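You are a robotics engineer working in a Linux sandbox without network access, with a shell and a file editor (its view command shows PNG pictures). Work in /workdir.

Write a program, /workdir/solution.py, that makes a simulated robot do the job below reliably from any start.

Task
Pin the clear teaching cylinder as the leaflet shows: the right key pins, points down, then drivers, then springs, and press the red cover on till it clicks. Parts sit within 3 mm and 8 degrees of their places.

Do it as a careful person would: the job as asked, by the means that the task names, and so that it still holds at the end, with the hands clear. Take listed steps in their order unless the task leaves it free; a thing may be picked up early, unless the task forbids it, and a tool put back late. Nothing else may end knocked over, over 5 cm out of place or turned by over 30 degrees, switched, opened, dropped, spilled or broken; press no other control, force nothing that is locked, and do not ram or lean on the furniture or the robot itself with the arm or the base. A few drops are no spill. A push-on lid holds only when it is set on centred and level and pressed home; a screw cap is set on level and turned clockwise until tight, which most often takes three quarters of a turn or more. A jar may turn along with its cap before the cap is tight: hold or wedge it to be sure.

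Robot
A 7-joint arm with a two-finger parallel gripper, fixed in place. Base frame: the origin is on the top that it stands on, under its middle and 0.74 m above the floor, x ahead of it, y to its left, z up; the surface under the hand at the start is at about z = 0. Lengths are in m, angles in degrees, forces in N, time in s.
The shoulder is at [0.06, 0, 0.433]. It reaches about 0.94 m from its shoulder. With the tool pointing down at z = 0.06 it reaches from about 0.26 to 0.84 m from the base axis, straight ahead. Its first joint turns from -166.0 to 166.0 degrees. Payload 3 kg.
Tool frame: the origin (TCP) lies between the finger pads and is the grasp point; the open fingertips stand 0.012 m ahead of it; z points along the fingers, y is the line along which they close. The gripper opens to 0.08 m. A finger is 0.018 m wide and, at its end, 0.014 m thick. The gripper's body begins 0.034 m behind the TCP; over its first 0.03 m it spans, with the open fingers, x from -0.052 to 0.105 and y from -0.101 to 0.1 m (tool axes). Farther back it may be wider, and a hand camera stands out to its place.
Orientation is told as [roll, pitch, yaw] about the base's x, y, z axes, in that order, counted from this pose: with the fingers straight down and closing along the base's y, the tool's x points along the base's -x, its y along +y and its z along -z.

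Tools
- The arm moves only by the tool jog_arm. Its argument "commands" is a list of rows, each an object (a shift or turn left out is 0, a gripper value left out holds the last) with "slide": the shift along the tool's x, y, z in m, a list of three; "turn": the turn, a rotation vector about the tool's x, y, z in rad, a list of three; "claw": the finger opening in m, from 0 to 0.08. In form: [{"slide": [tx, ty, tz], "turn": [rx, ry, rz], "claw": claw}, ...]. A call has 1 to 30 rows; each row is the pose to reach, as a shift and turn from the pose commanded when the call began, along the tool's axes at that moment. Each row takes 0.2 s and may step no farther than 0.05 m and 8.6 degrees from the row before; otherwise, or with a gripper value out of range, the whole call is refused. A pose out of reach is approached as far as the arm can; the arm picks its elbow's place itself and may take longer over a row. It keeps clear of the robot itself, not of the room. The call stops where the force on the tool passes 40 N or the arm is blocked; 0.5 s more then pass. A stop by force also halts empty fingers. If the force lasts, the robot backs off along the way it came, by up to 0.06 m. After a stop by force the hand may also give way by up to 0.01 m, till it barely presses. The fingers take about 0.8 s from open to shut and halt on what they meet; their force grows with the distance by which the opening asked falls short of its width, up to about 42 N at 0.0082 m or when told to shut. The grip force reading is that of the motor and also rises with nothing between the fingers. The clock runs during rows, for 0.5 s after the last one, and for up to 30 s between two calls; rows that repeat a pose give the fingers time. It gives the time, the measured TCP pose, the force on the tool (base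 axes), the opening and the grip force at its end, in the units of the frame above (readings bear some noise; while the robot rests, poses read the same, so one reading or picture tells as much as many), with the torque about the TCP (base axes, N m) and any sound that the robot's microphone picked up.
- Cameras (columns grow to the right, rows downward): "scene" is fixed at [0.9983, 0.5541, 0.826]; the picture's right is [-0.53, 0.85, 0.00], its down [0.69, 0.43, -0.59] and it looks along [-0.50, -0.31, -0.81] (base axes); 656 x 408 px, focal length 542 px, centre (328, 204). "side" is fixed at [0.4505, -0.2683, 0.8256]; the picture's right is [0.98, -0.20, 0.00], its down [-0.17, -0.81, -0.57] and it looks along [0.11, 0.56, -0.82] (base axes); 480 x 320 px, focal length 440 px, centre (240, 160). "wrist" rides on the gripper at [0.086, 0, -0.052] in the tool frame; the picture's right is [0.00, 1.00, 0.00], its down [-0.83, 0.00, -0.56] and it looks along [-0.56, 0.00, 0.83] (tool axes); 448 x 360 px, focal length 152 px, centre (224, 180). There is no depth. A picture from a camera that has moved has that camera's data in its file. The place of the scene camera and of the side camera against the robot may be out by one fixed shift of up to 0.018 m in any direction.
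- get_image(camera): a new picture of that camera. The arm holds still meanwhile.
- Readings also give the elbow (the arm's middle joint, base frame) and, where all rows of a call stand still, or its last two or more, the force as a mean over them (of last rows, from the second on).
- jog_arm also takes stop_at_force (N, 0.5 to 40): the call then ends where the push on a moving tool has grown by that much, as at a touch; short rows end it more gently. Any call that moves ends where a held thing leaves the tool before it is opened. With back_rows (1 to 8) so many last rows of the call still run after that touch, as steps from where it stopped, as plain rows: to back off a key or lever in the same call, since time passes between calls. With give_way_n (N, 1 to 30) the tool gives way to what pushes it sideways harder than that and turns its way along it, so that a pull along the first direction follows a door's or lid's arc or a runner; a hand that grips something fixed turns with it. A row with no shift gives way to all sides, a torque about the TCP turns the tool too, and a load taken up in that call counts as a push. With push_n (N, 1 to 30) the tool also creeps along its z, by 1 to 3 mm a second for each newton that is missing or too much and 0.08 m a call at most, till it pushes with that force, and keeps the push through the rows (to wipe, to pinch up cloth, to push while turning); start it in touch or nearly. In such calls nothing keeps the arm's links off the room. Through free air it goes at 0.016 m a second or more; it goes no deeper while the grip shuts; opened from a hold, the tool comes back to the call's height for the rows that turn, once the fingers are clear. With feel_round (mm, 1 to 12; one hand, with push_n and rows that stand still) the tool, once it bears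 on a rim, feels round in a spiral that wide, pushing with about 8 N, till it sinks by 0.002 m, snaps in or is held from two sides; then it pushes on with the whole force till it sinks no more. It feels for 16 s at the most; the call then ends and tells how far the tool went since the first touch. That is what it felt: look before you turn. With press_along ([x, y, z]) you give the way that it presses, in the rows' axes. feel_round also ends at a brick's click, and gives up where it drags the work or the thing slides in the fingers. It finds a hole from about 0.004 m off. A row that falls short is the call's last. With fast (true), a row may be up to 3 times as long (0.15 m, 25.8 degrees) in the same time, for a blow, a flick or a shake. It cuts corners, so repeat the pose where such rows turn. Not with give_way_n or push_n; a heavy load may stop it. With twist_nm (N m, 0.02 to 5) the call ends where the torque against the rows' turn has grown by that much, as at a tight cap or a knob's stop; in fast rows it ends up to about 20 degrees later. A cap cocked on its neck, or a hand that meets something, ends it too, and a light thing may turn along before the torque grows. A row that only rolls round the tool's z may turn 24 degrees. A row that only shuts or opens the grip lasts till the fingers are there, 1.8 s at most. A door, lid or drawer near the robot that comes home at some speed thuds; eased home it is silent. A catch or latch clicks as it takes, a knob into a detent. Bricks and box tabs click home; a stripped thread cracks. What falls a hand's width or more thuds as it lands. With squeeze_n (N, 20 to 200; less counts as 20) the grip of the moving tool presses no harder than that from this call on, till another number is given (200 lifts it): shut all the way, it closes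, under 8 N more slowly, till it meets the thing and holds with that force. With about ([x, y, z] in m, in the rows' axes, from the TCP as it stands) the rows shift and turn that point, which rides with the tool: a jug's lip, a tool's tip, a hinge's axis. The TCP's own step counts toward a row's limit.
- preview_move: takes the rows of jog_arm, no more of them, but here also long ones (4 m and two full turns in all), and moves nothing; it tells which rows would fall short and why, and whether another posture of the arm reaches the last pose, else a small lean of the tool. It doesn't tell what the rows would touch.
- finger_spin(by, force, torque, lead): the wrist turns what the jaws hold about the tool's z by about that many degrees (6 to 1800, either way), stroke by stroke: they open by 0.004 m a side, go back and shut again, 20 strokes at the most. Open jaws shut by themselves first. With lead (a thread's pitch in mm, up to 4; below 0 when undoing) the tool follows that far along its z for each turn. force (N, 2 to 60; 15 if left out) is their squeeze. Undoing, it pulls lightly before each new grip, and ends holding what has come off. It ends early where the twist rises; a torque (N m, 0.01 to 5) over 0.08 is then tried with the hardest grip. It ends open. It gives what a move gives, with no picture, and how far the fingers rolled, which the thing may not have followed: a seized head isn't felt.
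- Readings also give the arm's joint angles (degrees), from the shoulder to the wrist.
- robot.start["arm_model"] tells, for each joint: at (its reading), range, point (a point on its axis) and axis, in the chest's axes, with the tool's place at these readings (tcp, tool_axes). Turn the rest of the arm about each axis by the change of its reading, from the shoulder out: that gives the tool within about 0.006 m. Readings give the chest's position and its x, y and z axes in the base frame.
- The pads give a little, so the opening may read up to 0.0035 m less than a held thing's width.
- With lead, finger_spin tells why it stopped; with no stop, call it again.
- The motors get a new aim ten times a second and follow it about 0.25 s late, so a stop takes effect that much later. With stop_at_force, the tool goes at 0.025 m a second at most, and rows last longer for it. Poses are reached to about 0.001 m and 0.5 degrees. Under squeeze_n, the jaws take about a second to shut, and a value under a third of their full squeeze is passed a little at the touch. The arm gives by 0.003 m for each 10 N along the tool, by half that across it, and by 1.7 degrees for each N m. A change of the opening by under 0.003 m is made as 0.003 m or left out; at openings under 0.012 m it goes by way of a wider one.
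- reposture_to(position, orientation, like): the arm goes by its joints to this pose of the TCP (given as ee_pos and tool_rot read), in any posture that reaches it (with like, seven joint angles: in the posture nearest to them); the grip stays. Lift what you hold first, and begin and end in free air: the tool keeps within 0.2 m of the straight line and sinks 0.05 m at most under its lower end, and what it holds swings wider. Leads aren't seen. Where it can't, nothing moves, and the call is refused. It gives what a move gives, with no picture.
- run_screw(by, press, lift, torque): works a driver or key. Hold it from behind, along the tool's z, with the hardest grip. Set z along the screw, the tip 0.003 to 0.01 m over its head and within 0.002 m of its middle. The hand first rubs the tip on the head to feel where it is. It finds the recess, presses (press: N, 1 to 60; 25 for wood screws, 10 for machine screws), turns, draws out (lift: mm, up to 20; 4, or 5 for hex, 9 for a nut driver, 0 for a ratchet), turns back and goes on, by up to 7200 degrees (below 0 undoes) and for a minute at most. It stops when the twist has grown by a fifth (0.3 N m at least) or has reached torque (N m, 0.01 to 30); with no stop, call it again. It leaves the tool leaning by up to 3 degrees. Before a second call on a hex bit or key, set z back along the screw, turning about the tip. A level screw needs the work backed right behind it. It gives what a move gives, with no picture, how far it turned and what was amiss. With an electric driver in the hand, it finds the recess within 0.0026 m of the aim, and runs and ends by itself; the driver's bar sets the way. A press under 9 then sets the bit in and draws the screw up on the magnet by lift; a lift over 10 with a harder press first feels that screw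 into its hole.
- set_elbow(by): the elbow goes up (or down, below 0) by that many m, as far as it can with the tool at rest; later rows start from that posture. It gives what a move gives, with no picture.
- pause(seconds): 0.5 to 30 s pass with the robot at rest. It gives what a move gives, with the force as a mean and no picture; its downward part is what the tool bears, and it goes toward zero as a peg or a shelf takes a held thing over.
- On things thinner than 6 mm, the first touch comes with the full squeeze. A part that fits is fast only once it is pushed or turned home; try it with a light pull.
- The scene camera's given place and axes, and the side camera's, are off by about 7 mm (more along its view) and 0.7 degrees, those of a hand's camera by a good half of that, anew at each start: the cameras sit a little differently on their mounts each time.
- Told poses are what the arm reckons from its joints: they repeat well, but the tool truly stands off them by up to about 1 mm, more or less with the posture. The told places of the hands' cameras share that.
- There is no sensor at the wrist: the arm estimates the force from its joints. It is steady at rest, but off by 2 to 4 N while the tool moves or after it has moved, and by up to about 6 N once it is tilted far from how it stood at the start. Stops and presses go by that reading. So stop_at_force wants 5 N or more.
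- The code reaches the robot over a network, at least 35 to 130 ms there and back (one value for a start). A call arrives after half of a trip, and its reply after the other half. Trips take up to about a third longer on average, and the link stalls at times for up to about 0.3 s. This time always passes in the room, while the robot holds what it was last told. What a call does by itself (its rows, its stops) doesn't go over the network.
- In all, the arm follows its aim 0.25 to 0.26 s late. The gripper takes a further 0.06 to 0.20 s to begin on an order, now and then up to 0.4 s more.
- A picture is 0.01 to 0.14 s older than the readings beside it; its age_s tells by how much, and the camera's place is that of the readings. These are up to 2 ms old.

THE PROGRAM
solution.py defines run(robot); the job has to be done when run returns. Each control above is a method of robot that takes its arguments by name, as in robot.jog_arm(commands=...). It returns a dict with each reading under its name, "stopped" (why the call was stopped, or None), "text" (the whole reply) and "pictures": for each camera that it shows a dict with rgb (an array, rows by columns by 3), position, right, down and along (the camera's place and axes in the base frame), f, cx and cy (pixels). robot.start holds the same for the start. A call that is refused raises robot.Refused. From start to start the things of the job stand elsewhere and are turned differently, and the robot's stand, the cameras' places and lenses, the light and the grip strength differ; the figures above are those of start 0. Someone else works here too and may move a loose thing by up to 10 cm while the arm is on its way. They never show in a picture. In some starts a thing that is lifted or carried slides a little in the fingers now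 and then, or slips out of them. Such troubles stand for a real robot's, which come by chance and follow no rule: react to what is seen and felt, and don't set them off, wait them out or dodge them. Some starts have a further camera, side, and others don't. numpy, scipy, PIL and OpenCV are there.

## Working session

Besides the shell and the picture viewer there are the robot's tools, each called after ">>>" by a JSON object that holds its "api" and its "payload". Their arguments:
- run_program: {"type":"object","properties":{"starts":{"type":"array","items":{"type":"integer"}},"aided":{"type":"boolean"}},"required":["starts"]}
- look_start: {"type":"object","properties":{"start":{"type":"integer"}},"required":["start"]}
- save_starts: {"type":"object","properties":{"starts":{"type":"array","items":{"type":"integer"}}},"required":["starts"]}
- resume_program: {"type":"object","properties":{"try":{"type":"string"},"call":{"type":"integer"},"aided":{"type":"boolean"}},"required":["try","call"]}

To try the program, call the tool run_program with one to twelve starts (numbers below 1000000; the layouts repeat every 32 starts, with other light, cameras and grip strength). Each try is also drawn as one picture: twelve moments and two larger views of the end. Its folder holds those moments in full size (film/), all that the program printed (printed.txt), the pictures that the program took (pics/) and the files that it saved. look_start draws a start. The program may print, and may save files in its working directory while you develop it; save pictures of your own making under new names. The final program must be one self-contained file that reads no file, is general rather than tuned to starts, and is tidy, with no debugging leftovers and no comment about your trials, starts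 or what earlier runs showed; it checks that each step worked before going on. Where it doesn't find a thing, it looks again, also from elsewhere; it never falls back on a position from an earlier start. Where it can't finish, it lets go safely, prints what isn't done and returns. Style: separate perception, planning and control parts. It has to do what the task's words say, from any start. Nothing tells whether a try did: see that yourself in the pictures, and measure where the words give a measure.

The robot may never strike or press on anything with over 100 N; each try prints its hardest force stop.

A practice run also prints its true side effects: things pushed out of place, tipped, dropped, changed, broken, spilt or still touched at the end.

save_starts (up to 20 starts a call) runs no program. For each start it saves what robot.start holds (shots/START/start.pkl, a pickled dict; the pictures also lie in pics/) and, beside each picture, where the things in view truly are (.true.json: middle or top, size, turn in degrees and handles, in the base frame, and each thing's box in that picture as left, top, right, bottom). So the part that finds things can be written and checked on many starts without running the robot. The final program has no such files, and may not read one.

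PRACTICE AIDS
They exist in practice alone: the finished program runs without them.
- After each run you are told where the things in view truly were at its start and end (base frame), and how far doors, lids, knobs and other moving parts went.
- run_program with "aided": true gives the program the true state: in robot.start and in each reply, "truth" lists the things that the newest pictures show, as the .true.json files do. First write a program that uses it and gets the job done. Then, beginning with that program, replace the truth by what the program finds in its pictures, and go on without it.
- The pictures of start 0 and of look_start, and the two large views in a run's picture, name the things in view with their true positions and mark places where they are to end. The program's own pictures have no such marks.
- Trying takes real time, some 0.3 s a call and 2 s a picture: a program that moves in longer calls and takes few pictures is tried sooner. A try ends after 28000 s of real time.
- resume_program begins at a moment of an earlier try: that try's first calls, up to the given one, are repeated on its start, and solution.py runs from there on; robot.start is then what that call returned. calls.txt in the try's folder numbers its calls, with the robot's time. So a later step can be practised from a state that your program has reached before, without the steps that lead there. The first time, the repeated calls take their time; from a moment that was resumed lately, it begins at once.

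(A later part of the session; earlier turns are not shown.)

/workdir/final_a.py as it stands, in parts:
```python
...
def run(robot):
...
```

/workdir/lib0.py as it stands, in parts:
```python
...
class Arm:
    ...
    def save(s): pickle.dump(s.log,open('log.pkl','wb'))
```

View /workdir/runs/048_start24/film.png

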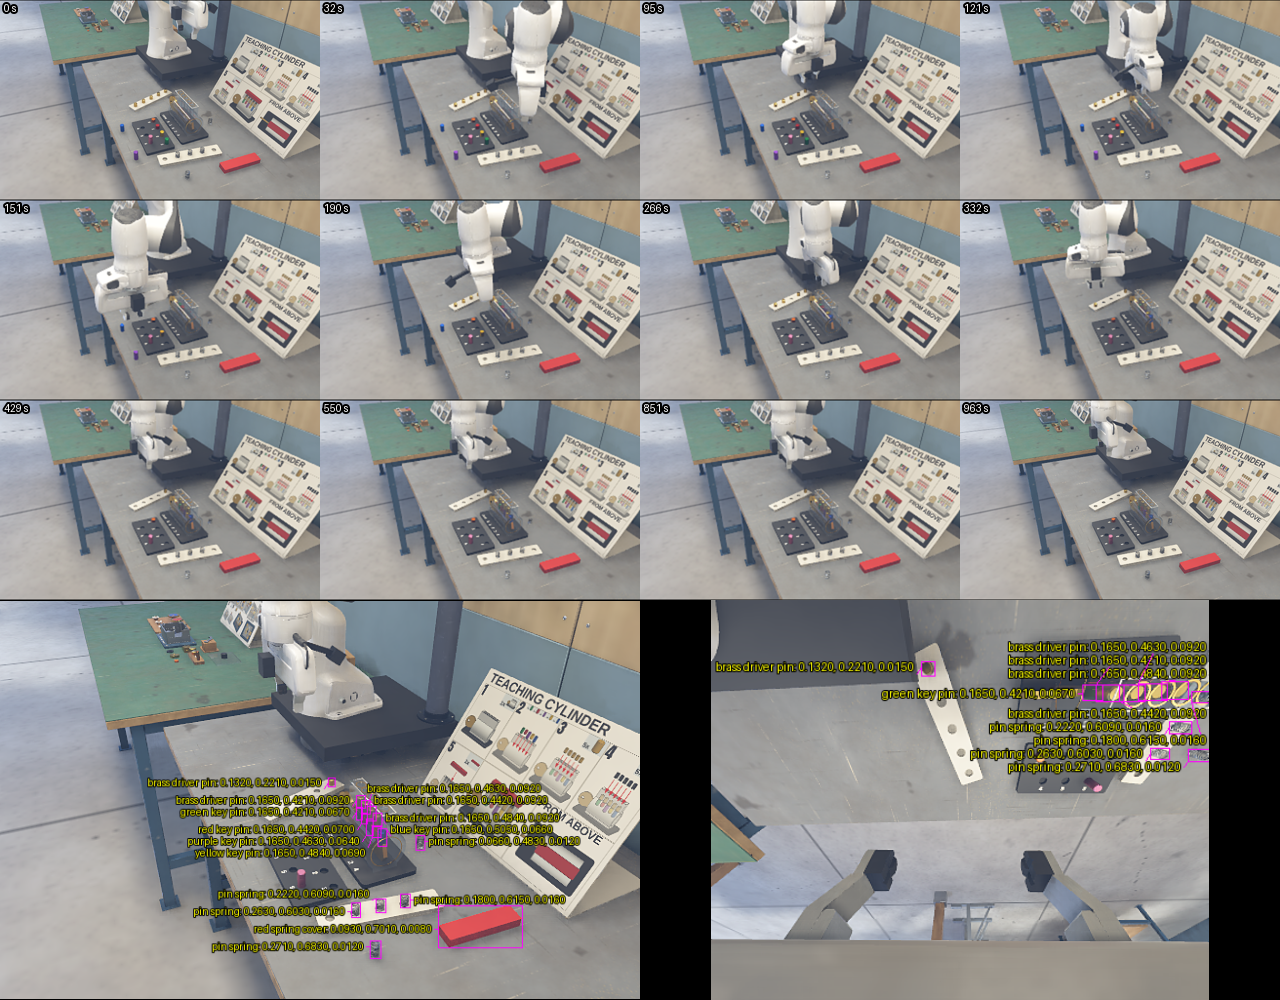

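View /workdir/runs/048_start22/film.png

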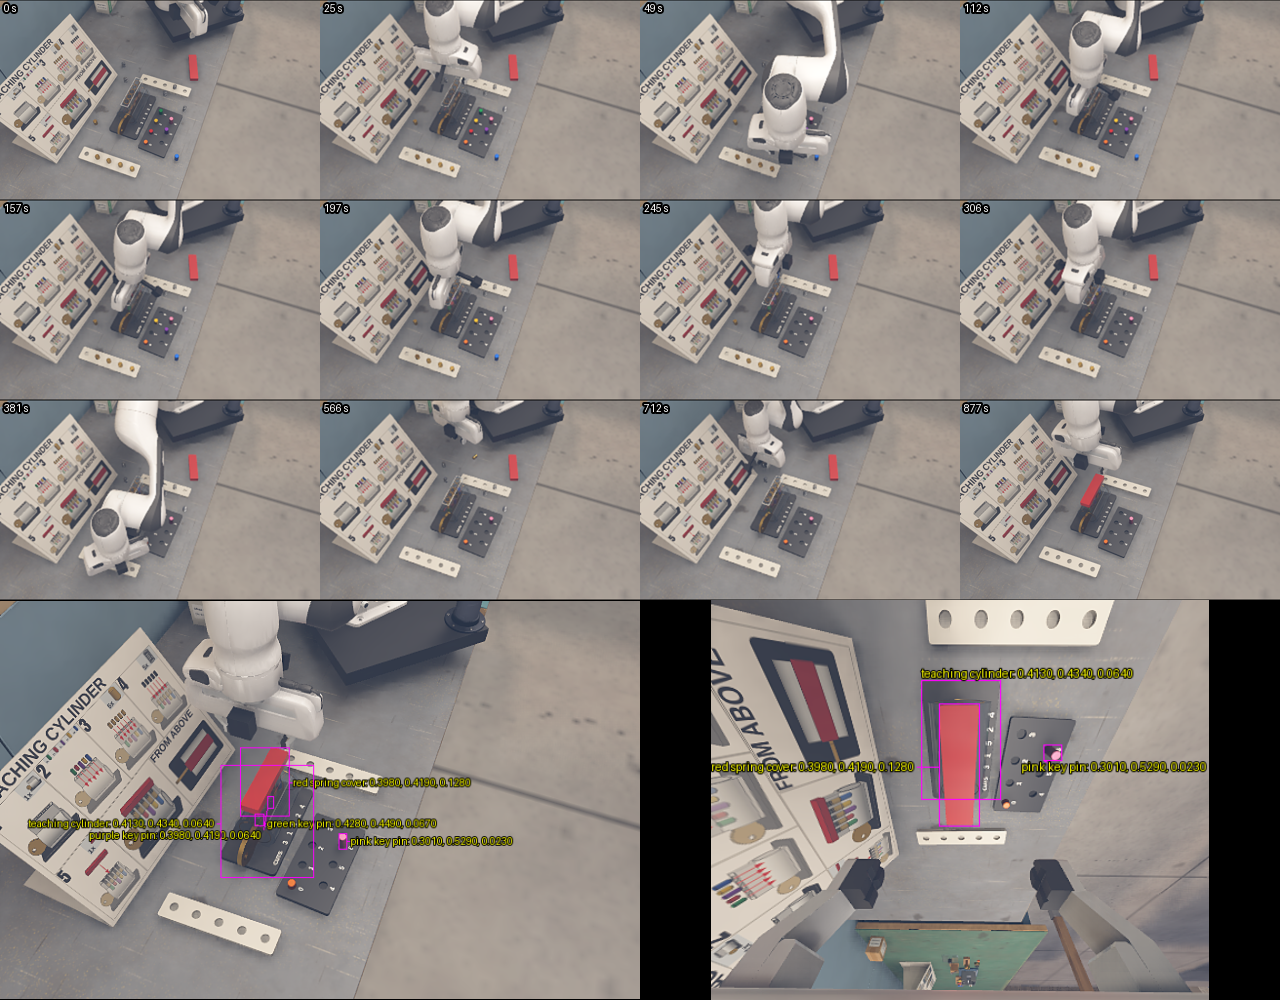

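View /workdir/runs/048_start26/film.png

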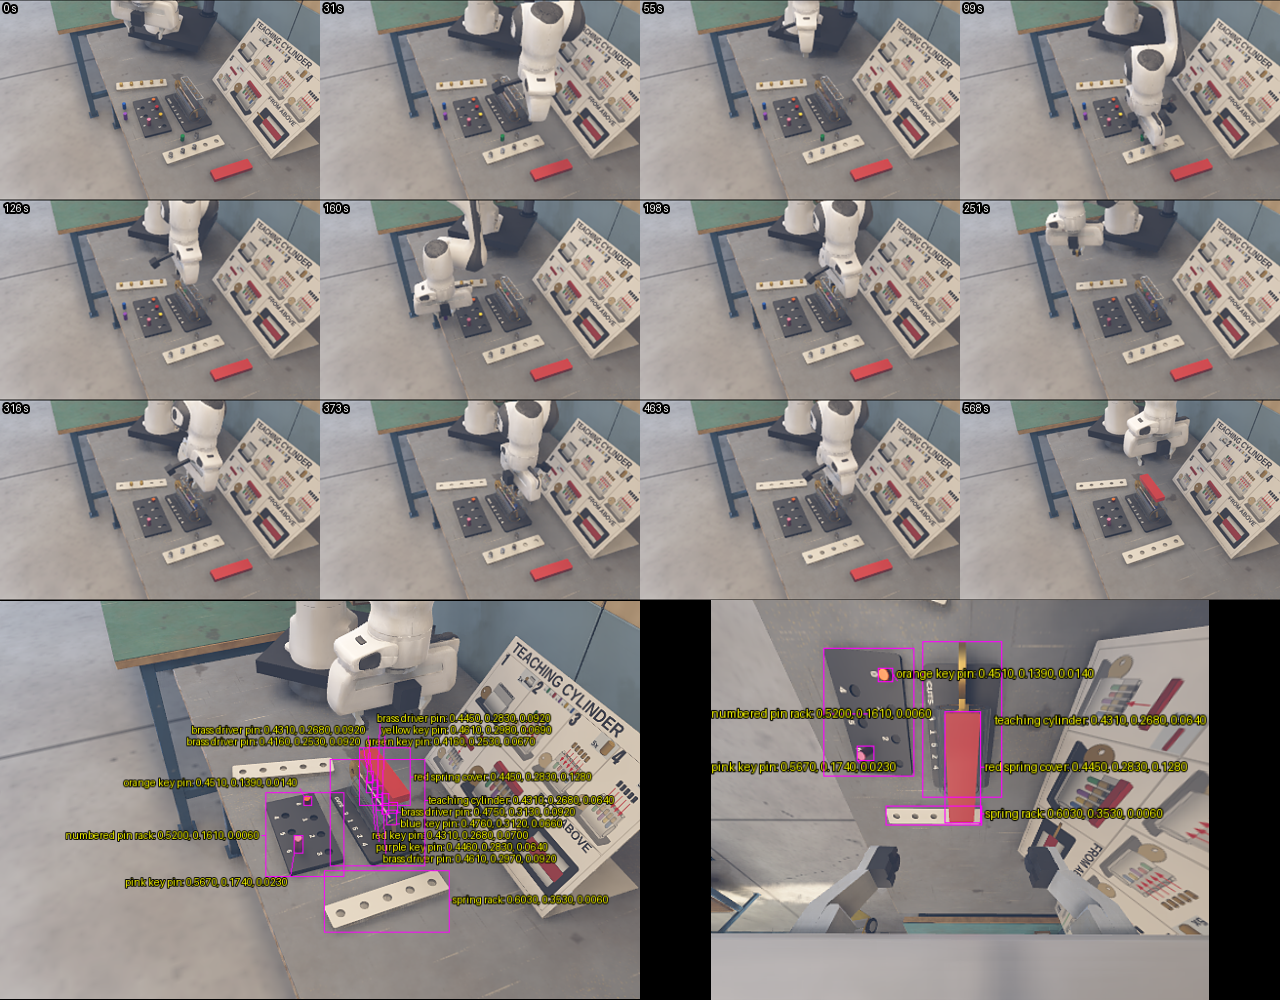

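View /workdir/runs/048_start28/film.png

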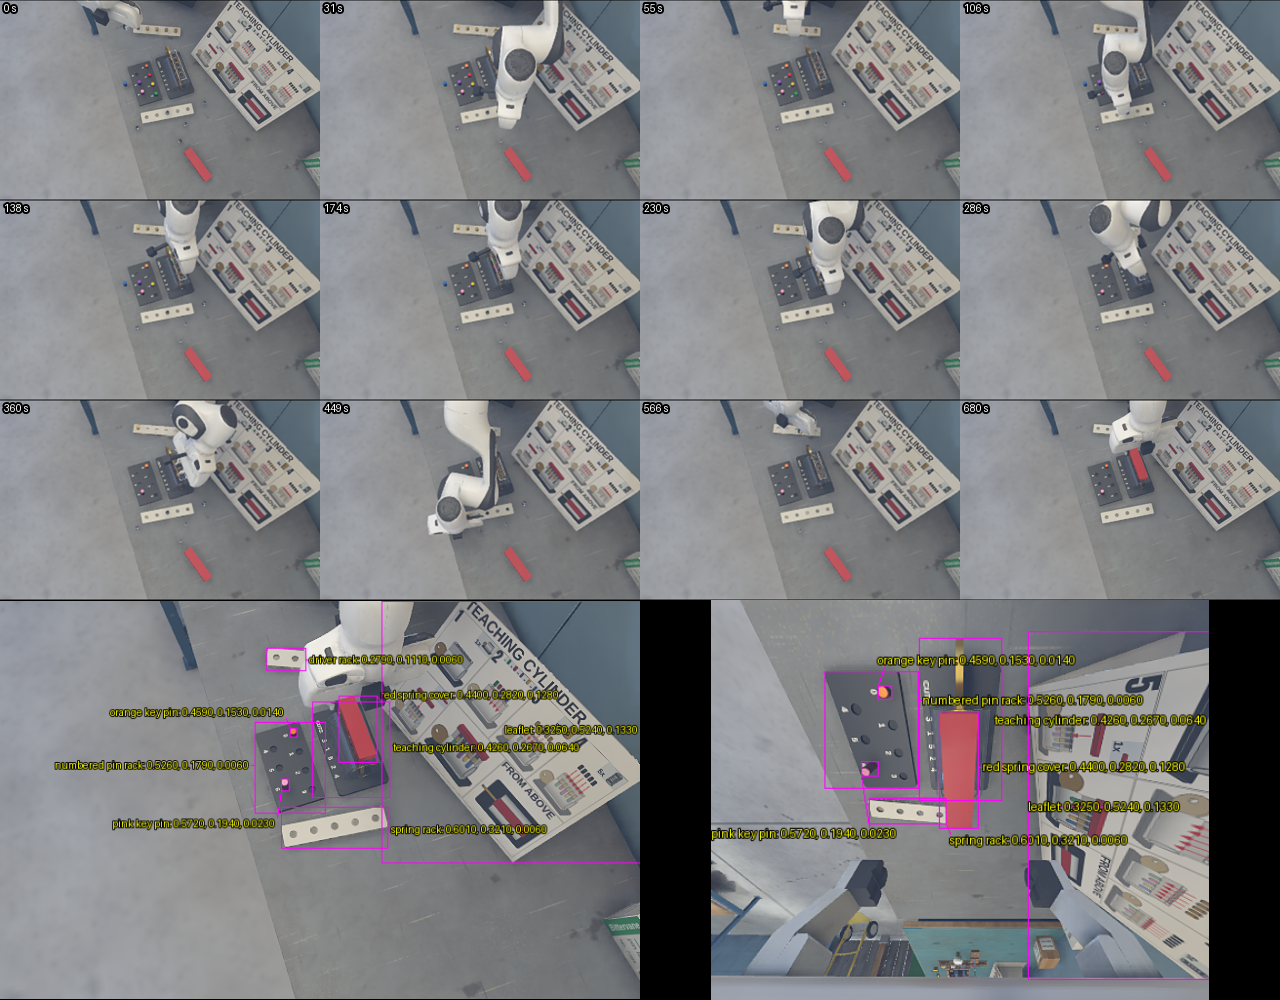

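```bash
cd /workdir; cat src/q_job.py
```

```text
class GaveUp(Exception):
    """The job can't go on; the text says why."""


class Job:
    """The steps of the leaflet, each checked and, if need be, tried again."""

    def __init__(self, robot):
        self.arm = Arm(robot)
        self.bench = None
        self.steps = [(kind, n % 5) for n, kind in enumerate(KEY_PINS + ("driver",) * 5 + ("spring",) * 5)]
        self.tours = itertools.cycle(TOURS)
        self.taken_from = None  # the grasp of what is in the fingers
        self.load = SMALL_LOAD  # points on the fingers and on what they hold
        self.home = None        # where the part of the present step was first taken from

    def planner(self, without=None):
        return Planner(self.arm.kinematics, self.bench, without)

    def rise(self):
        return self.arm.move(self.arm.pose.at_height(max(TRAVEL_Z, self.arm.pose.p[2])))

    def travel(self, goal, claw=None):
        """Go up, across and down to a pose.  False if the arm didn't get there."""
        way = self.planner().route(self.arm.pose, goal, self.load)
        if way is None or (self.arm.pose.p[2] < TRAVEL_Z - 0.005 and not self.rise()):
            return False
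        self.arm.straighten()
        if not self.arm.move(*way[1:], claw=claw):
            return False
        self.arm.straighten()
        return goal.p[2] > TRAVEL_Z - 0.001 or self.arm.move(goal)

    def hover(self, pose, gap):
        """Go to just above a grasp.  If that fails, the grasp is avoided from now on."""
        if self.travel(pose.moved(APPROACH * UP), claw=gap):
            return True
        self.bench.failed_poses.append(pose)
        return False

    # ---- Finding things ----

    def find_cylinder(self):
        """Find the cylinder from the room, then calibrate the hand camera on it."""
        arm = self.arm
        arm.move(arm.pose.at_height(max(0.31, arm.pose.p[2])))
        room = [View(arm.robot.start["pictures"]["scene"])]
        for _ in range(3):
            arm.untangle()
            places = [found for view in room
                      for found in search_cylinder(view, view.on_level(view.centre, 0.05), 0.4, 2)]
            for _, place in sorted(places, key=lambda found: -found[0])[:2]:
                shots = self.circle_cylinder(place, room)
                if shots:
                    return shots
            drawn_back = Pose(0.35 * heading(arm.kinematics.bearing(arm.pose.p)) + 0.45 * UP, arm.pose.yaw)
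            arm.move(arm.kinematics.unwound(drawn_back))
            room = arm.look_from_room()
        raise GaveUp("the cylinder was not found")

    def circle_cylinder(self, place, room):
        """Pictures of the cylinder from four sides; None if it isn't at that place."""
        arm, bearing = self.arm, self.arm.kinematics.bearing(place.at([0, 0, 0]))
        if not arm.move(arm.kinematics.unwound(Pose(place.at([0, 0, 0.30]), bearing))):
            return None
        overview = arm.shoot()
        score, place = search_cylinder(hand_view(*overview, arm.mount), [place.x, place.y], 0.12)[0]
        if score < 0.15:
            return None
        shots = []
        for swing in np.radians([-90, 0, 90, 180]):
            arm.move(arm.kinematics.unwound(Pose(place.at([0, 0, 0.20]), bearing + swing)))
            arm.straighten()
            shots.append(arm.shoot())
        fit = calibrate(shots, place)
        if fit is None:
            arm.move(arm.pose.at_height(0.31))
            return None
        arm.mount, place = fit
        views = [hand_view(*shot, arm.mount) for shot in shots + [overview]]
        self.bench = Bench(place, find_leaflet(views + room[:1], [place.x, place.y]))
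        return shots

    def tour(self):
        """Pictures from all over the table."""
        poses = self.planner().lookouts(*next(self.tours))
        return [self.arm.shoot() for pose in poses if self.travel(pose, claw=0.08)]

    def survey(self, shots):
        """Bring the bench up to date from pictures taken all over it."""
        bench = self.bench
        centre, bench.cover = [bench.cylinder.x, bench.cylinder.y], None
        views = [hide_fixtures(hand_view(*shot, self.arm.mount), bench) for shot in shots]
        if not views:
            raise GaveUp("the arm can't get to where it sees the table")
        bench.trays, bench.strips = find_holders(views, bench)
        bench.cover = locate_cover(views, bench, centre, 0.48)
        parts = find_parts([hide_fixtures(view, bench) for view in views], bench, centre, 0.46)
        name_brass(parts, bench, self.wanted("yellow") > 0)
        springs = rank_springs(parts, bench)
        count = max(self.wanted("spring"), sum(spring.score > SURE_SPRING for spring in springs))
        bench.parts = [part for part in parts if part.kind != "spring"] + springs[:count]
        bench.guesses = springs[count:count + 10]

    def prepare(self):
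        shots = self.find_cylinder() + self.tour()
        fit = calibrate(shots, self.bench.cylinder)
        if fit:
            self.arm.mount, self.bench.cylinder = fit
        self.survey(shots)

    def check_cylinder(self, view):
        """Bring the cylinder's place up to date from a view of its top."""
        cylinder = self.bench.cylinder
        if (view.origin - cylinder.at([0, 0, TOP_Z]))[2] < 0.05:
            return
        fit = fit_cylinder(view, cylinder, 0.008)
        if fit is None:
            fit = fit_cylinder(view, search_cylinder(view, [cylinder.x, cylinder.y], 0.12)[0][1], 0.004)
        if fit:
            self.bench.cylinder = min((fit[0], fit[0].reversed()), key=lambda p: abs(wrap(p.yaw - cylinder.yaw)))

    # ---- Pins and springs ----

    def wanted(self, kind):
        """How many parts of a kind are still to go in."""
        return sum(step[0] == kind for step in self.steps)

    def candidates(self, kind):
        """The listed parts of a kind, the likeliest first, and no more than are wanted."""
        parts = sorted((part for part in self.bench.parts if part.kind == kind), key=lambda part: -part.score)
        return parts[:self.wanted(kind)]

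    def is_ready(self, part):
        """Whether a part can go in as it is.  A key pin that fell may stand on its flat end."""
        if part.stands:
            return part.kind not in KEY_PINS or self.home is None or np.linalg.norm(part.centre - self.home) < 0.004
        return part.lies and not part.is_doubtful

    def choose(self, kind, index):
        """The grasp of a part of that kind, and the part as it is listed; None if there is none."""
        guesses = self.bench.guesses if kind == "spring" else []
        for parts in [self.candidates(kind)] + [[guess] for guess in guesses]:
            grasps = ((self.planner(part).grasp(part, index), part) for part in parts if self.is_ready(part))
            pinches = ((self.planner(part).pinch(part), part) for part in parts)
            for option, part in itertools.chain(grasps, pinches):
                if option:
                    return option, part
        return None

    def approach(self, option, listed):
        """Look at a part from above and from near its grasp.  The grasp made exact, or None."""
        planner, part, views = self.planner(listed), option.part, []
        above = planner.viewpoint(part.centre, option.pose.yaw, 0.16)
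        if above and self.travel(above, claw=option.gap):
            views.append(self.arm.look())
        if not self.hover(option.pose, option.gap):
            return None
        if planner.in_sight(option.pose, part) or not views:
            views.append(self.arm.look())
        seen = refit_part(views, part, self.bench)
        self.bench.forget(listed)
        if seen is None:
            return None
        exact = option.following(seen)
        is_as_planned = abs(seen.axis @ part.axis) > 0.95 if option.is_pinch else (
            seen.axis @ part.axis > 0.98 and self.is_ready(seen))
        if (not is_as_planned or np.linalg.norm(seen.centre - part.centre) > 0.004
                or planner.finger_room(exact.pose, exact.gap) < 0.0):
            self.bench.parts.append(seen)
            return None
        return exact

    def holds(self, width):
        return -0.0035 < self.arm.gap - width < 0.0015

    def lift(self):
        """Draw what is held out of its place, and up.  False if it was lost."""
        return self.arm.move(self.arm.pose.moved(0.015 * UP), self.arm.pose.at_height(TRAVEL_Z))

    def release(self, gap):
        self.arm.grip(gap)
        self.taken_from, self.load = None, SMALL_LOAD
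        self.rise()

    def take(self, option):
        """Shut the fingers on a part.  The part in the tool's frame, or None."""
        arm = self.arm
        self.taken_from = option
        if not arm.lower(option.pose, force=8, step=0.004) and arm.pose.p[2] > option.pose.p[2] + 0.002:
            self.bench.failed_poses.append(option.pose)
            return None
        arm.grip(0.0, squeeze_n=25 if option.part.stands else 35)
        if not (arm.gap > RADIUS if option.is_pinch else self.holds(2 * RADIUS)):
            return None
        if self.home is None:
            self.home = option.part.centre
        return arm.pose.gripping(option.part, arm.gap)

    def lay_down(self, held):
        """Lay a held part on the open table, where it can be seen and taken well."""
        plan = self.planner().lay_down(held, self.arm.pose)
        if plan and self.travel(plan[0].moved(APPROACH * UP)):
            self.arm.lower(plan[0], force=6, step=0.003)
            self.release(self.arm.gap + 0.008)
            self.bench.parts.append(plan[1])
            return True
        return False

    def fetch(self, kind, index):
        """Lift a part so that it can go into a chamber.  The part in the tool's frame, or None."""
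        for _ in range(16):
            choice = self.choose(kind, index)
            if choice is None:
                return None
            option = self.approach(*choice)
            if option is None:
                continue
            held = self.take(option)
            if held is None and self.arm.gap < RADIUS:  # nothing was there
                self.let_go()
            elif held is None or not self.lift():
                return None
            elif not option.is_pinch:
                return held
            elif not self.lay_down(held):
                return None
        return None

    def insert(self, held, index):
        """Carry a held part to a chamber and let it in.  False if it didn't get there."""
        arm = self.arm
        mouth = self.planner().over_chamber(index, held, arm.pose)
        if mouth is None or not self.travel(mouth.at_height(TRAVEL_Z)):
            return False
        for attempt in range(4):
            self.check_cylinder(arm.look())
            if not self.holds(2 * RADIUS):
                return False
            mouth = mouth.placing(held.foot, self.bench.cylinder.at(chamber(index)))
            inside = mouth.at_height(TOP_Z + tips_below(mouth.pitch) + 0.0015)
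            arm.lower(mouth.moved(0.003 * UP), force=7, step=0.004)
            if not arm.lower(inside) and self.holds(2 * RADIUS):
                arm.feel_round(4 + attempt, 6)
            miss = arm.pose.p - inside.p
            if miss[2] < 0.002 and np.hypot(*miss[:2]) < 0.009 and self.holds(2 * RADIUS):
                self.release(0.021)
                return True
            self.rise()
        return False

    def is_in(self, kind, index):
        """Whether a part is seen in its chamber, from where the hand is or else from the front."""
        for attempt in range(2):
            front = attempt and self.planner().over_chamber(index, Part(kind, 0.01 * UP, -UP), self.arm.pose)
            if not attempt or (front and self.travel(front.at_height(TRAVEL_Z - 0.02), claw=0.03)):
                view = self.arm.look()
                self.check_cylinder(view)
                if shows_in_chamber(view, kind, index, self.bench.cylinder):
                    return True
        return False

    def let_go(self):
        """Put what is in the fingers back where it came from, and lift the hand."""
        arm, option = self.arm, self.taken_from
        if option is None:
            self.rise()
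            return
        arm.follow([arm.pose])  # fingers that have just lost their hold are still shutting
        if arm.gap > 0.008 and arm.pose.p[2] > option.pose.p[2] + 0.003:
            if self.travel(option.pose.moved(APPROACH * UP)):
                arm.lower(option.pose, step=0.003)
        self.release(max(option.gap, arm.gap + 0.006))

    def clear_top(self, kind):
        """Feel along the cylinder's top for a part that came to rest there.  True if there was one."""
        arm, cylinder = self.arm, self.bench.cylinder
        for index in range(5):
            pose = self.planner().fingertips_at(cylinder.at(chamber(index, TOP_Z + 0.002)))
            if not (arm.move(pose, claw=0.07, stop_at_force=10) if index else self.travel(pose, claw=0.07)):
                break
            arm.grip(0.0, squeeze_n=25)
            if arm.gap > RADIUS:
                part = Part(kind, cylinder.at(chamber(index, TOP_Z + RADIUS)), cylinder.axes[:, 0], score=1.0)
                held = arm.pose.gripping(part, arm.gap)
                if self.lift():
                    self.lay_down(held)
                return True
            arm.grip(0.07)
        return False

    def all_on_table(self, kind):
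        """Whether as many parts of a kind are in sight as are still to go in."""
        sure = [part for part in self.candidates(kind) if kind != "spring" or part.score > SURE_SPRING]
        return len(sure) == self.wanted(kind)

    def fill(self, kind, index):
        """Get one part into a chamber."""
        self.home, self.bench.guesses = None, []  # guesses are worth a try only after a fresh survey
        for _ in range(10):
            held = self.fetch(kind, index)
            let_in = held and self.insert(held, index)
            if let_in and self.is_in(kind, index):
                return
            self.let_go()
            self.survey(self.tour())
            if self.home is not None and not self.all_on_table(kind):
                if self.is_in(kind, index) or (not self.clear_top(kind) and let_in):
                    return
        raise GaveUp(f"no {kind} could be put into chamber {index + 1}")

    # ---- The cover ----

    def find_cover(self):
        """Look for the cover on the cylinder, else all over the table."""
        cylinder = self.bench.cylinder
        seat = Solid(cylinder.at([0, 0, COVER_SEAT_Z]), cylinder.axes)
        if self.travel(self.planner().fingertips_at(seat.centre).at_height(0.20), claw=0.08):
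            view = self.arm.look()
            guess = refit_cover(view, seat) or search_cover([view], seat.centre, 0.16, TOP_Z - 0.003)
            self.bench.cover = guess and refit_cover(view, guess)
        if self.bench.cover is None:
            self.survey(self.tour())

    def approach_cover(self, pose, gap):
        """Look at the cover from above a pose that was planned for it.  The pose made exact, or None."""
        planned = self.bench.cover
        if not self.hover(pose, gap):
            return None
        seen = self.bench.cover = refit_cover(self.arm.look(), planned)
        if seen is None or np.abs(seen.at(COVER_CORNERS) - planned.at(COVER_CORNERS)).max() > 0.006:
            return None
        swing = Rotation.from_matrix(seen.axes @ planned.axes.T).as_rotvec()[2]
        return replace(pose, p=seen.centre + turn("z", swing) @ (pose.p - planned.centre), yaw=pose.yaw + swing)

    def drag_cover(self, start, end):
        """Draw the cover over the table with the fingertips, to where it can be taken."""
        arm, touch = self.arm, self.approach_cover(start, 0.0)
        if touch:
            arm.lower(touch.moved(0.002 * UP), force=8, step=0.004)
            arm.bear_down([arm.pose] * 8, 8)
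            arm.bear_down(arm.pose.towards(end.moved(arm.pose.p - start.p), 0.006, np.radians(3)), 8)
            arm.move(arm.pose.moved(APPROACH * UP))
            self.bench.cover = locate_cover([arm.look()], self.bench, arm.pose.p, 0.12)

    def take_cover(self, option):
        """Pick the cover up.  Its place in the tool's frame, or None."""
        arm, pose = self.arm, self.approach_cover(option.pose, option.gap)
        if pose is None:
            return None
        cover, self.bench.cover = self.bench.cover, None
        arm.lower(pose, force=8, step=0.004)
        arm.grip(0.0, squeeze_n=200)
        held = arm.pose.relative(cover)
        self.taken_from, self.load = replace(option, pose=pose), cover_load(held)
        is_held = self.holds(extent(cover, pose.axes[:, 1])) if is_level(cover) else arm.gap > 0.012
        return held if is_held and self.lift() else None

    def see_held_cover(self, held, view):
        """The cover in the tool's frame, as a view shows it."""
        seen = fit_in_hand(view, self.arm.pose.carrying(held), self.arm.pose)
        return self.arm.pose.relative(seen) if seen else held

    def set_cover_down(self, held, place):
        """Carry the held cover to a place on the table and let go of it there."""
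        arm, planner, width = self.arm, self.planner(), self.arm.gap
        if self.travel(planner.bringing(squared(held, ACROSS), place).moved(APPROACH * UP)) and self.holds(width):
            pose = planner.bringing(squared(self.see_held_cover(held, arm.look()), ACROSS), place)
            arm.lower(pose.moved(0.006 * UP), force=8, step=0.004)
            arm.lower(pose.moved(-0.001 * UP), force=6, step=0.001)
            self.release(width + 0.015)
            self.bench.cover = place

    def seat_cover(self, held):
        """Carry the held cover to the cylinder, slip it over the top and let go of it there."""
        arm, width = self.arm, self.arm.gap
        for attempt in range(6):
            seat, aside = self.planner().over_top(held, arm.pose), -0.055 * self.bench.cylinder.axes[:, 1]
            if seat is None or not self.travel(seat.moved(aside).at_height(TRAVEL_Z)):
                return
            view = arm.look()
            held = self.see_held_cover(held, view)
            view.hide(arm.pose.carrying(held).at(COVER_CORNERS * [1.02, 1.1, 1.2]))
            self.check_cylinder(view)
            seat = self.planner().over_top(held, arm.pose)
            if seat is None or not self.holds(width) or not arm.move(seat.at_height(TRAVEL_Z)):
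                return
            arm.lower(seat.moved(0.011 * UP), force=8, step=0.004)
            arm.lower(seat, force=6, step=0.001)
            for feel in (False, True):
                if feel:
                    arm.feel_round(3 + attempt, 8)
                if not self.holds(width):
                    return
                held = self.see_held_cover(held, arm.look())
                if arm.has_clicked or is_down(arm.pose.carrying(held), self.bench.cylinder):
                    self.release(0.046)
                    return

    def press_cover(self):
        """Press on the seated cover, harder each time, till it clicks."""
        arm = self.arm
        for along, forces in ((0.0, (15, 25, 33, 40)), (-0.035, (25, 35)), (0.035, (25, 35))):
            rest = self.planner().fingertips_at(self.bench.cover.at([along, 0, COVER_SIZE[2] / 2]))
            if arm.has_clicked or not self.travel(rest.moved(0.008 * UP), claw=0.0):
                break
            for force in forces:
                arm.lower(rest.moved(-0.016 * UP), force=force, step=0.001)
                arm.move(rest.moved(0.004 * UP))
                if arm.has_clicked:
                    break
        self.bench.cover = None

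    def move_cover(self, may_drag):
        """Take the cover to the cylinder; or turn it if it isn't face up; or draw it nearer if it is hard to take."""
        cover = self.bench.cover
        planner = self.planner(cover)
        if is_face_up(cover):
            grasp, place = planner.cover_grasp(cover), None
        else:
            grasp, place = planner.cover_turn(cover) or planner.cover_shift(cover) or (None, None)
        needs_drag = not grasp or (may_drag and not place)
        stroke = needs_drag and not stands_on_end(cover) and planner.cover_drag(cover, grasp)
        if stroke:
            self.drag_cover(*stroke)
        elif grasp:
            held = self.take_cover(grasp)
            if held and place:
                self.set_cover_down(held, place)
            elif held:
                self.seat_cover(held)
        else:
            self.bench.cover = None
        self.let_go()

    def put_cover_on(self):
        """Do what the cover's place calls for, till it has clicked and is seen to be on."""
        self.arm.has_clicked, presses = False, 0
        for attempt in range(30):
            cover, cylinder = self.bench.cover, self.bench.cylinder
            if cover is None:
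                self.find_cover()
            elif self.arm.has_clicked and cover.centre[2] > TOP_Z - 0.01:
                return
            elif not is_down(cover, cylinder):
                self.arm.has_clicked = False
                self.move_cover(may_drag=attempt < 5 and cover.centre[2] < BOARD_Z)
            elif presses < 2:
                presses += 1
                self.press_cover()
            else:
                raise GaveUp("the cover is on but did not click")
        raise GaveUp("the cover could not be put on")

    def work(self):
        self.prepare()
        while self.steps:
            self.fill(*self.steps[0])
            del self.steps[0]
        self.put_cover_on()

    def stand_clear(self):
        self.let_go()
        self.arm.move(self.arm.pose.at_height(max(0.25, self.arm.pose.p[2])))


def run(robot):
    job = Job(robot)
    try:
        job.work()
        print("Done: the key pins, drivers and springs are in, and the cover has clicked.")
    except (GaveUp, robot.Refused) as reason:
        left = [f"{kind} in chamber {index + 1}" for kind, index in job.steps] + ["the cover"]
        print(f"Stopped: {reason}. Not done: {', '.join(left)}.")
    finally:
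        job.stand_clear()
```

```bash
cd /workdir; for s in 22 26 28; do echo == $s; ls runs/048_start$s; ls runs/048_start$s/pics | grep png | tail -30 | tr '\n' ' '; echo; tail -50 runs/048_start$s/calls.txt | cut -c1-110 | head -12; done
```

```text
== 22
calls.txt
film
film.png
pics
printed.txt
solution.py
391_wrist.png 395_wrist.png 399_wrist.png 408_wrist.png 413_wrist.png 420_wrist.png 424_wrist.png 429_wrist.png 434_wrist.png 438_wrist.png 444_wrist.png 450_wrist.png 455_wrist.png 458_wrist.png 462_wrist.png 467_wrist.png 472_wrist.png 480_wrist.png 484_wrist.png 489_wrist.png 494_wrist.png 503_wrist.png 507_wrist.png 513_wrist.png 518_wrist.png 524_wrist.png 531_wrist.png 535_wrist.png 543_wrist.png 554_wrist.png 
460 797.6 s jog_arm
461 797.7 s get_image
462 800.7 s jog_arm
463 801.7 s jog_arm
464 803.6 s jog_arm
465 806.6 s jog_arm
466 808.1 s reposture_to
467 808.2 s get_image
468 810.8 s jog_arm
469 813.4 s jog_arm
470 814.4 s jog_arm
471 815.4 s jog_arm
== 26
calls.txt
film
film.png
pics
printed.txt
solution.py
244_wrist.png 249_wrist.png 253_wrist.png 258_wrist.png 265_wrist.png 269_wrist.png 273_wrist.png 280_wrist.png 285_wrist.png 289_wrist.png 294_wrist.png 300_wrist.png 305_wrist.png 309_wrist.png 314_wrist.png 320_wrist.png 326_wrist.png 330_wrist.png 333_wrist.png 339_wrist.png 345_wrist.png 351_wrist.png 355_wrist.png 361_wrist.png 366_wrist.png 370_wrist.png 376_wrist.png 381_wrist.png 386_wrist.png 395_wrist.png 
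307 498.2 s jog_arm
308 499.3 s reposture_to
309 500.5 s reposture_to
310 501.5 s jog_arm
311 502.4 s jog_arm
312 502.5 s get_image
313 503.6 s jog_arm
314 505.2 s jog_arm
315 506.8 s jog_arm
316 506.9 s get_image
317 509.9 s jog_arm
318 511.3 s jog_arm
== 28
calls.txt
film
film.png
pics
printed.txt
solution.py
310_wrist.png 314_wrist.png 319_wrist.png 325_wrist.png 331_wrist.png 334_wrist.png 338_wrist.png 343_wrist.png 349_wrist.png 352_wrist.png 354_wrist.png 357_wrist.png 360_wrist.png 362_wrist.png 364_wrist.png 367_wrist.png 369_wrist.png 372_wrist.png 375_wrist.png 379_wrist.png 387_wrist.png 393_wrist.png 398_wrist.png 404_wrist.png 408_wrist.png 413_wrist.png 417_wrist.png 419_wrist.png 425_wrist.png 432_wrist.png 
341 600.0 s jog_arm
342 602.8 s jog_arm
343 604.0 s reposture_to
344 605.2 s reposture_to
345 605.3 s get_image
346 608.0 s jog_arm
347 609.8 s jog_arm
348 612.7 s jog_arm
349 613.9 s jog_arm
350 614.9 s jog_arm
351 615.0 s get_image
352 623.9 s jog_arm
```

```bash
cd /workdir; cat > t111.py <<'E'
import sys,glob,numpy as np,cv2
from PIL import Image
def sheet(run,names,out,cols=4,sc=1.0):
    ims=[]
    for n in names:
        im=np.array(Image.open(f'runs/{run}/pics/{n}_wrist.png').convert('RGB'))
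        im=cv2.resize(im,None,fx=sc,fy=sc,interpolation=cv2.INTER_CUBIC)
        cv2.putText(im,f'{run[-2:]}:{n}',(3,14),0,0.5,(255,255,0),1)
        ims.append(im)
    while len(ims)%cols: ims.append(np.zeros_like(ims[0]))
    return np.vstack([np.hstack(ims[i:i+cols]) for i in range(0,len(ims),cols)])
if __name__=='__main__':
    a=sheet('048_start22',['507','513','518','524'],None,4,0.8)
    b=sheet('048_start26',['355','361','366','370'],None,4,0.8)
    c=sheet('048_start28',['387','393','398','404'],None,4,0.8)
    Image.fromarray(np.vstack([a,b,c])).save('v/chk1.png')
E
python3 t111.py
```

```text
(no output)
```

View /workdir/v/chk1.png

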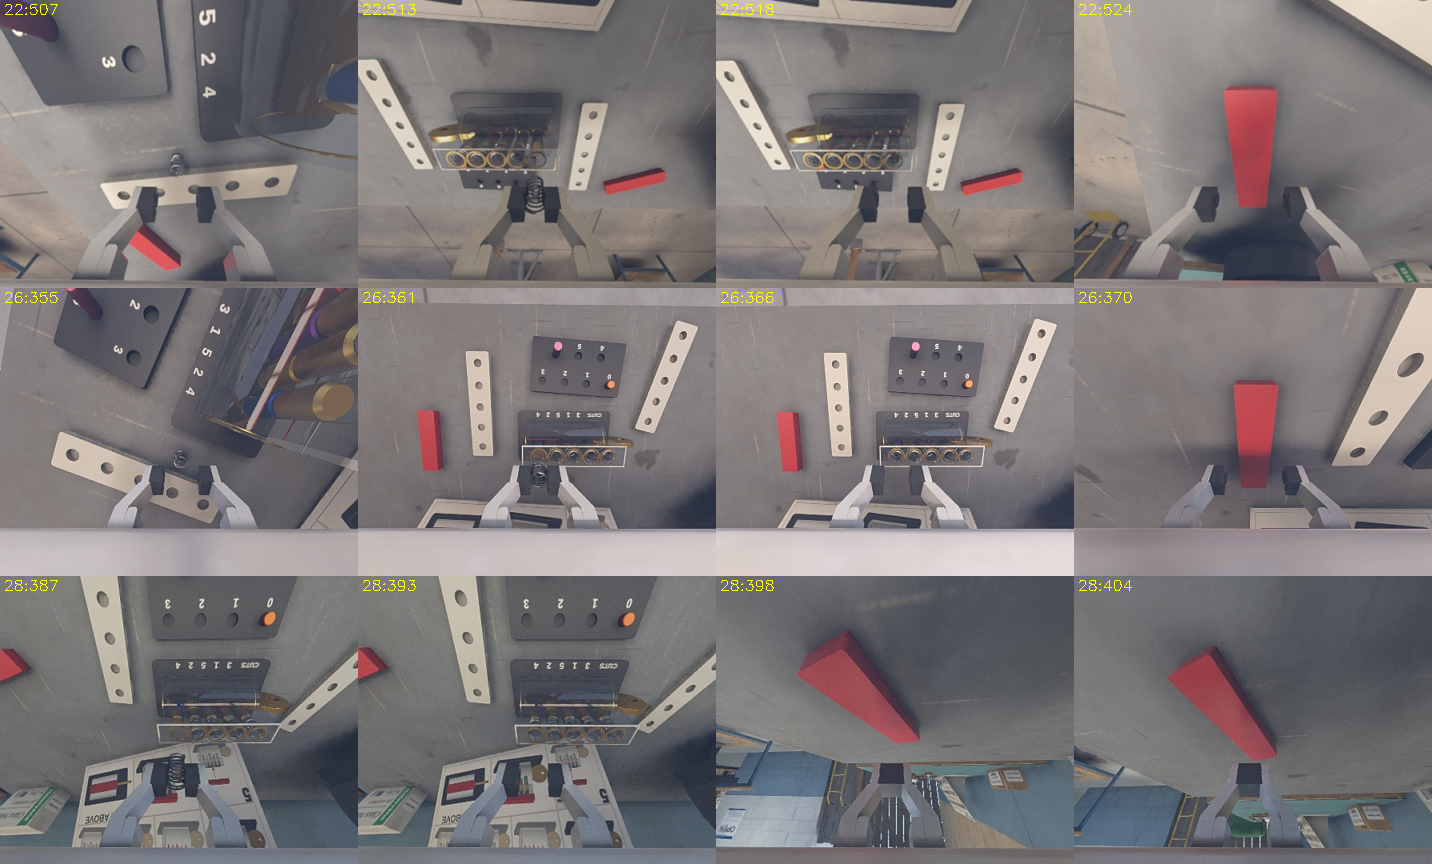

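```bash
cd /workdir; cat > t112.py <<'E'
import numpy as np,cv2
from PIL import Image
def crop(run,n,box,sc=6):
    im=np.array(Image.open(f'runs/{run}/pics/{n}_wrist.png').convert('RGB'))
    x,y,w,h=box
    return cv2.resize(im[y:y+h,x:x+w],None,fx=sc,fy=sc,interpolation=cv2.INTER_CUBIC)
a=crop('048_start22','518',(90,150,180,70))
b=crop('048_start26','366',(185,160,180,70))
c=crop('048_start28','393',(180,145,180,70))
Image.fromarray(np.vstack([a,b,c])).save('v/chk2.png')
E
python3 t112.py
```

```text
(no output)
```

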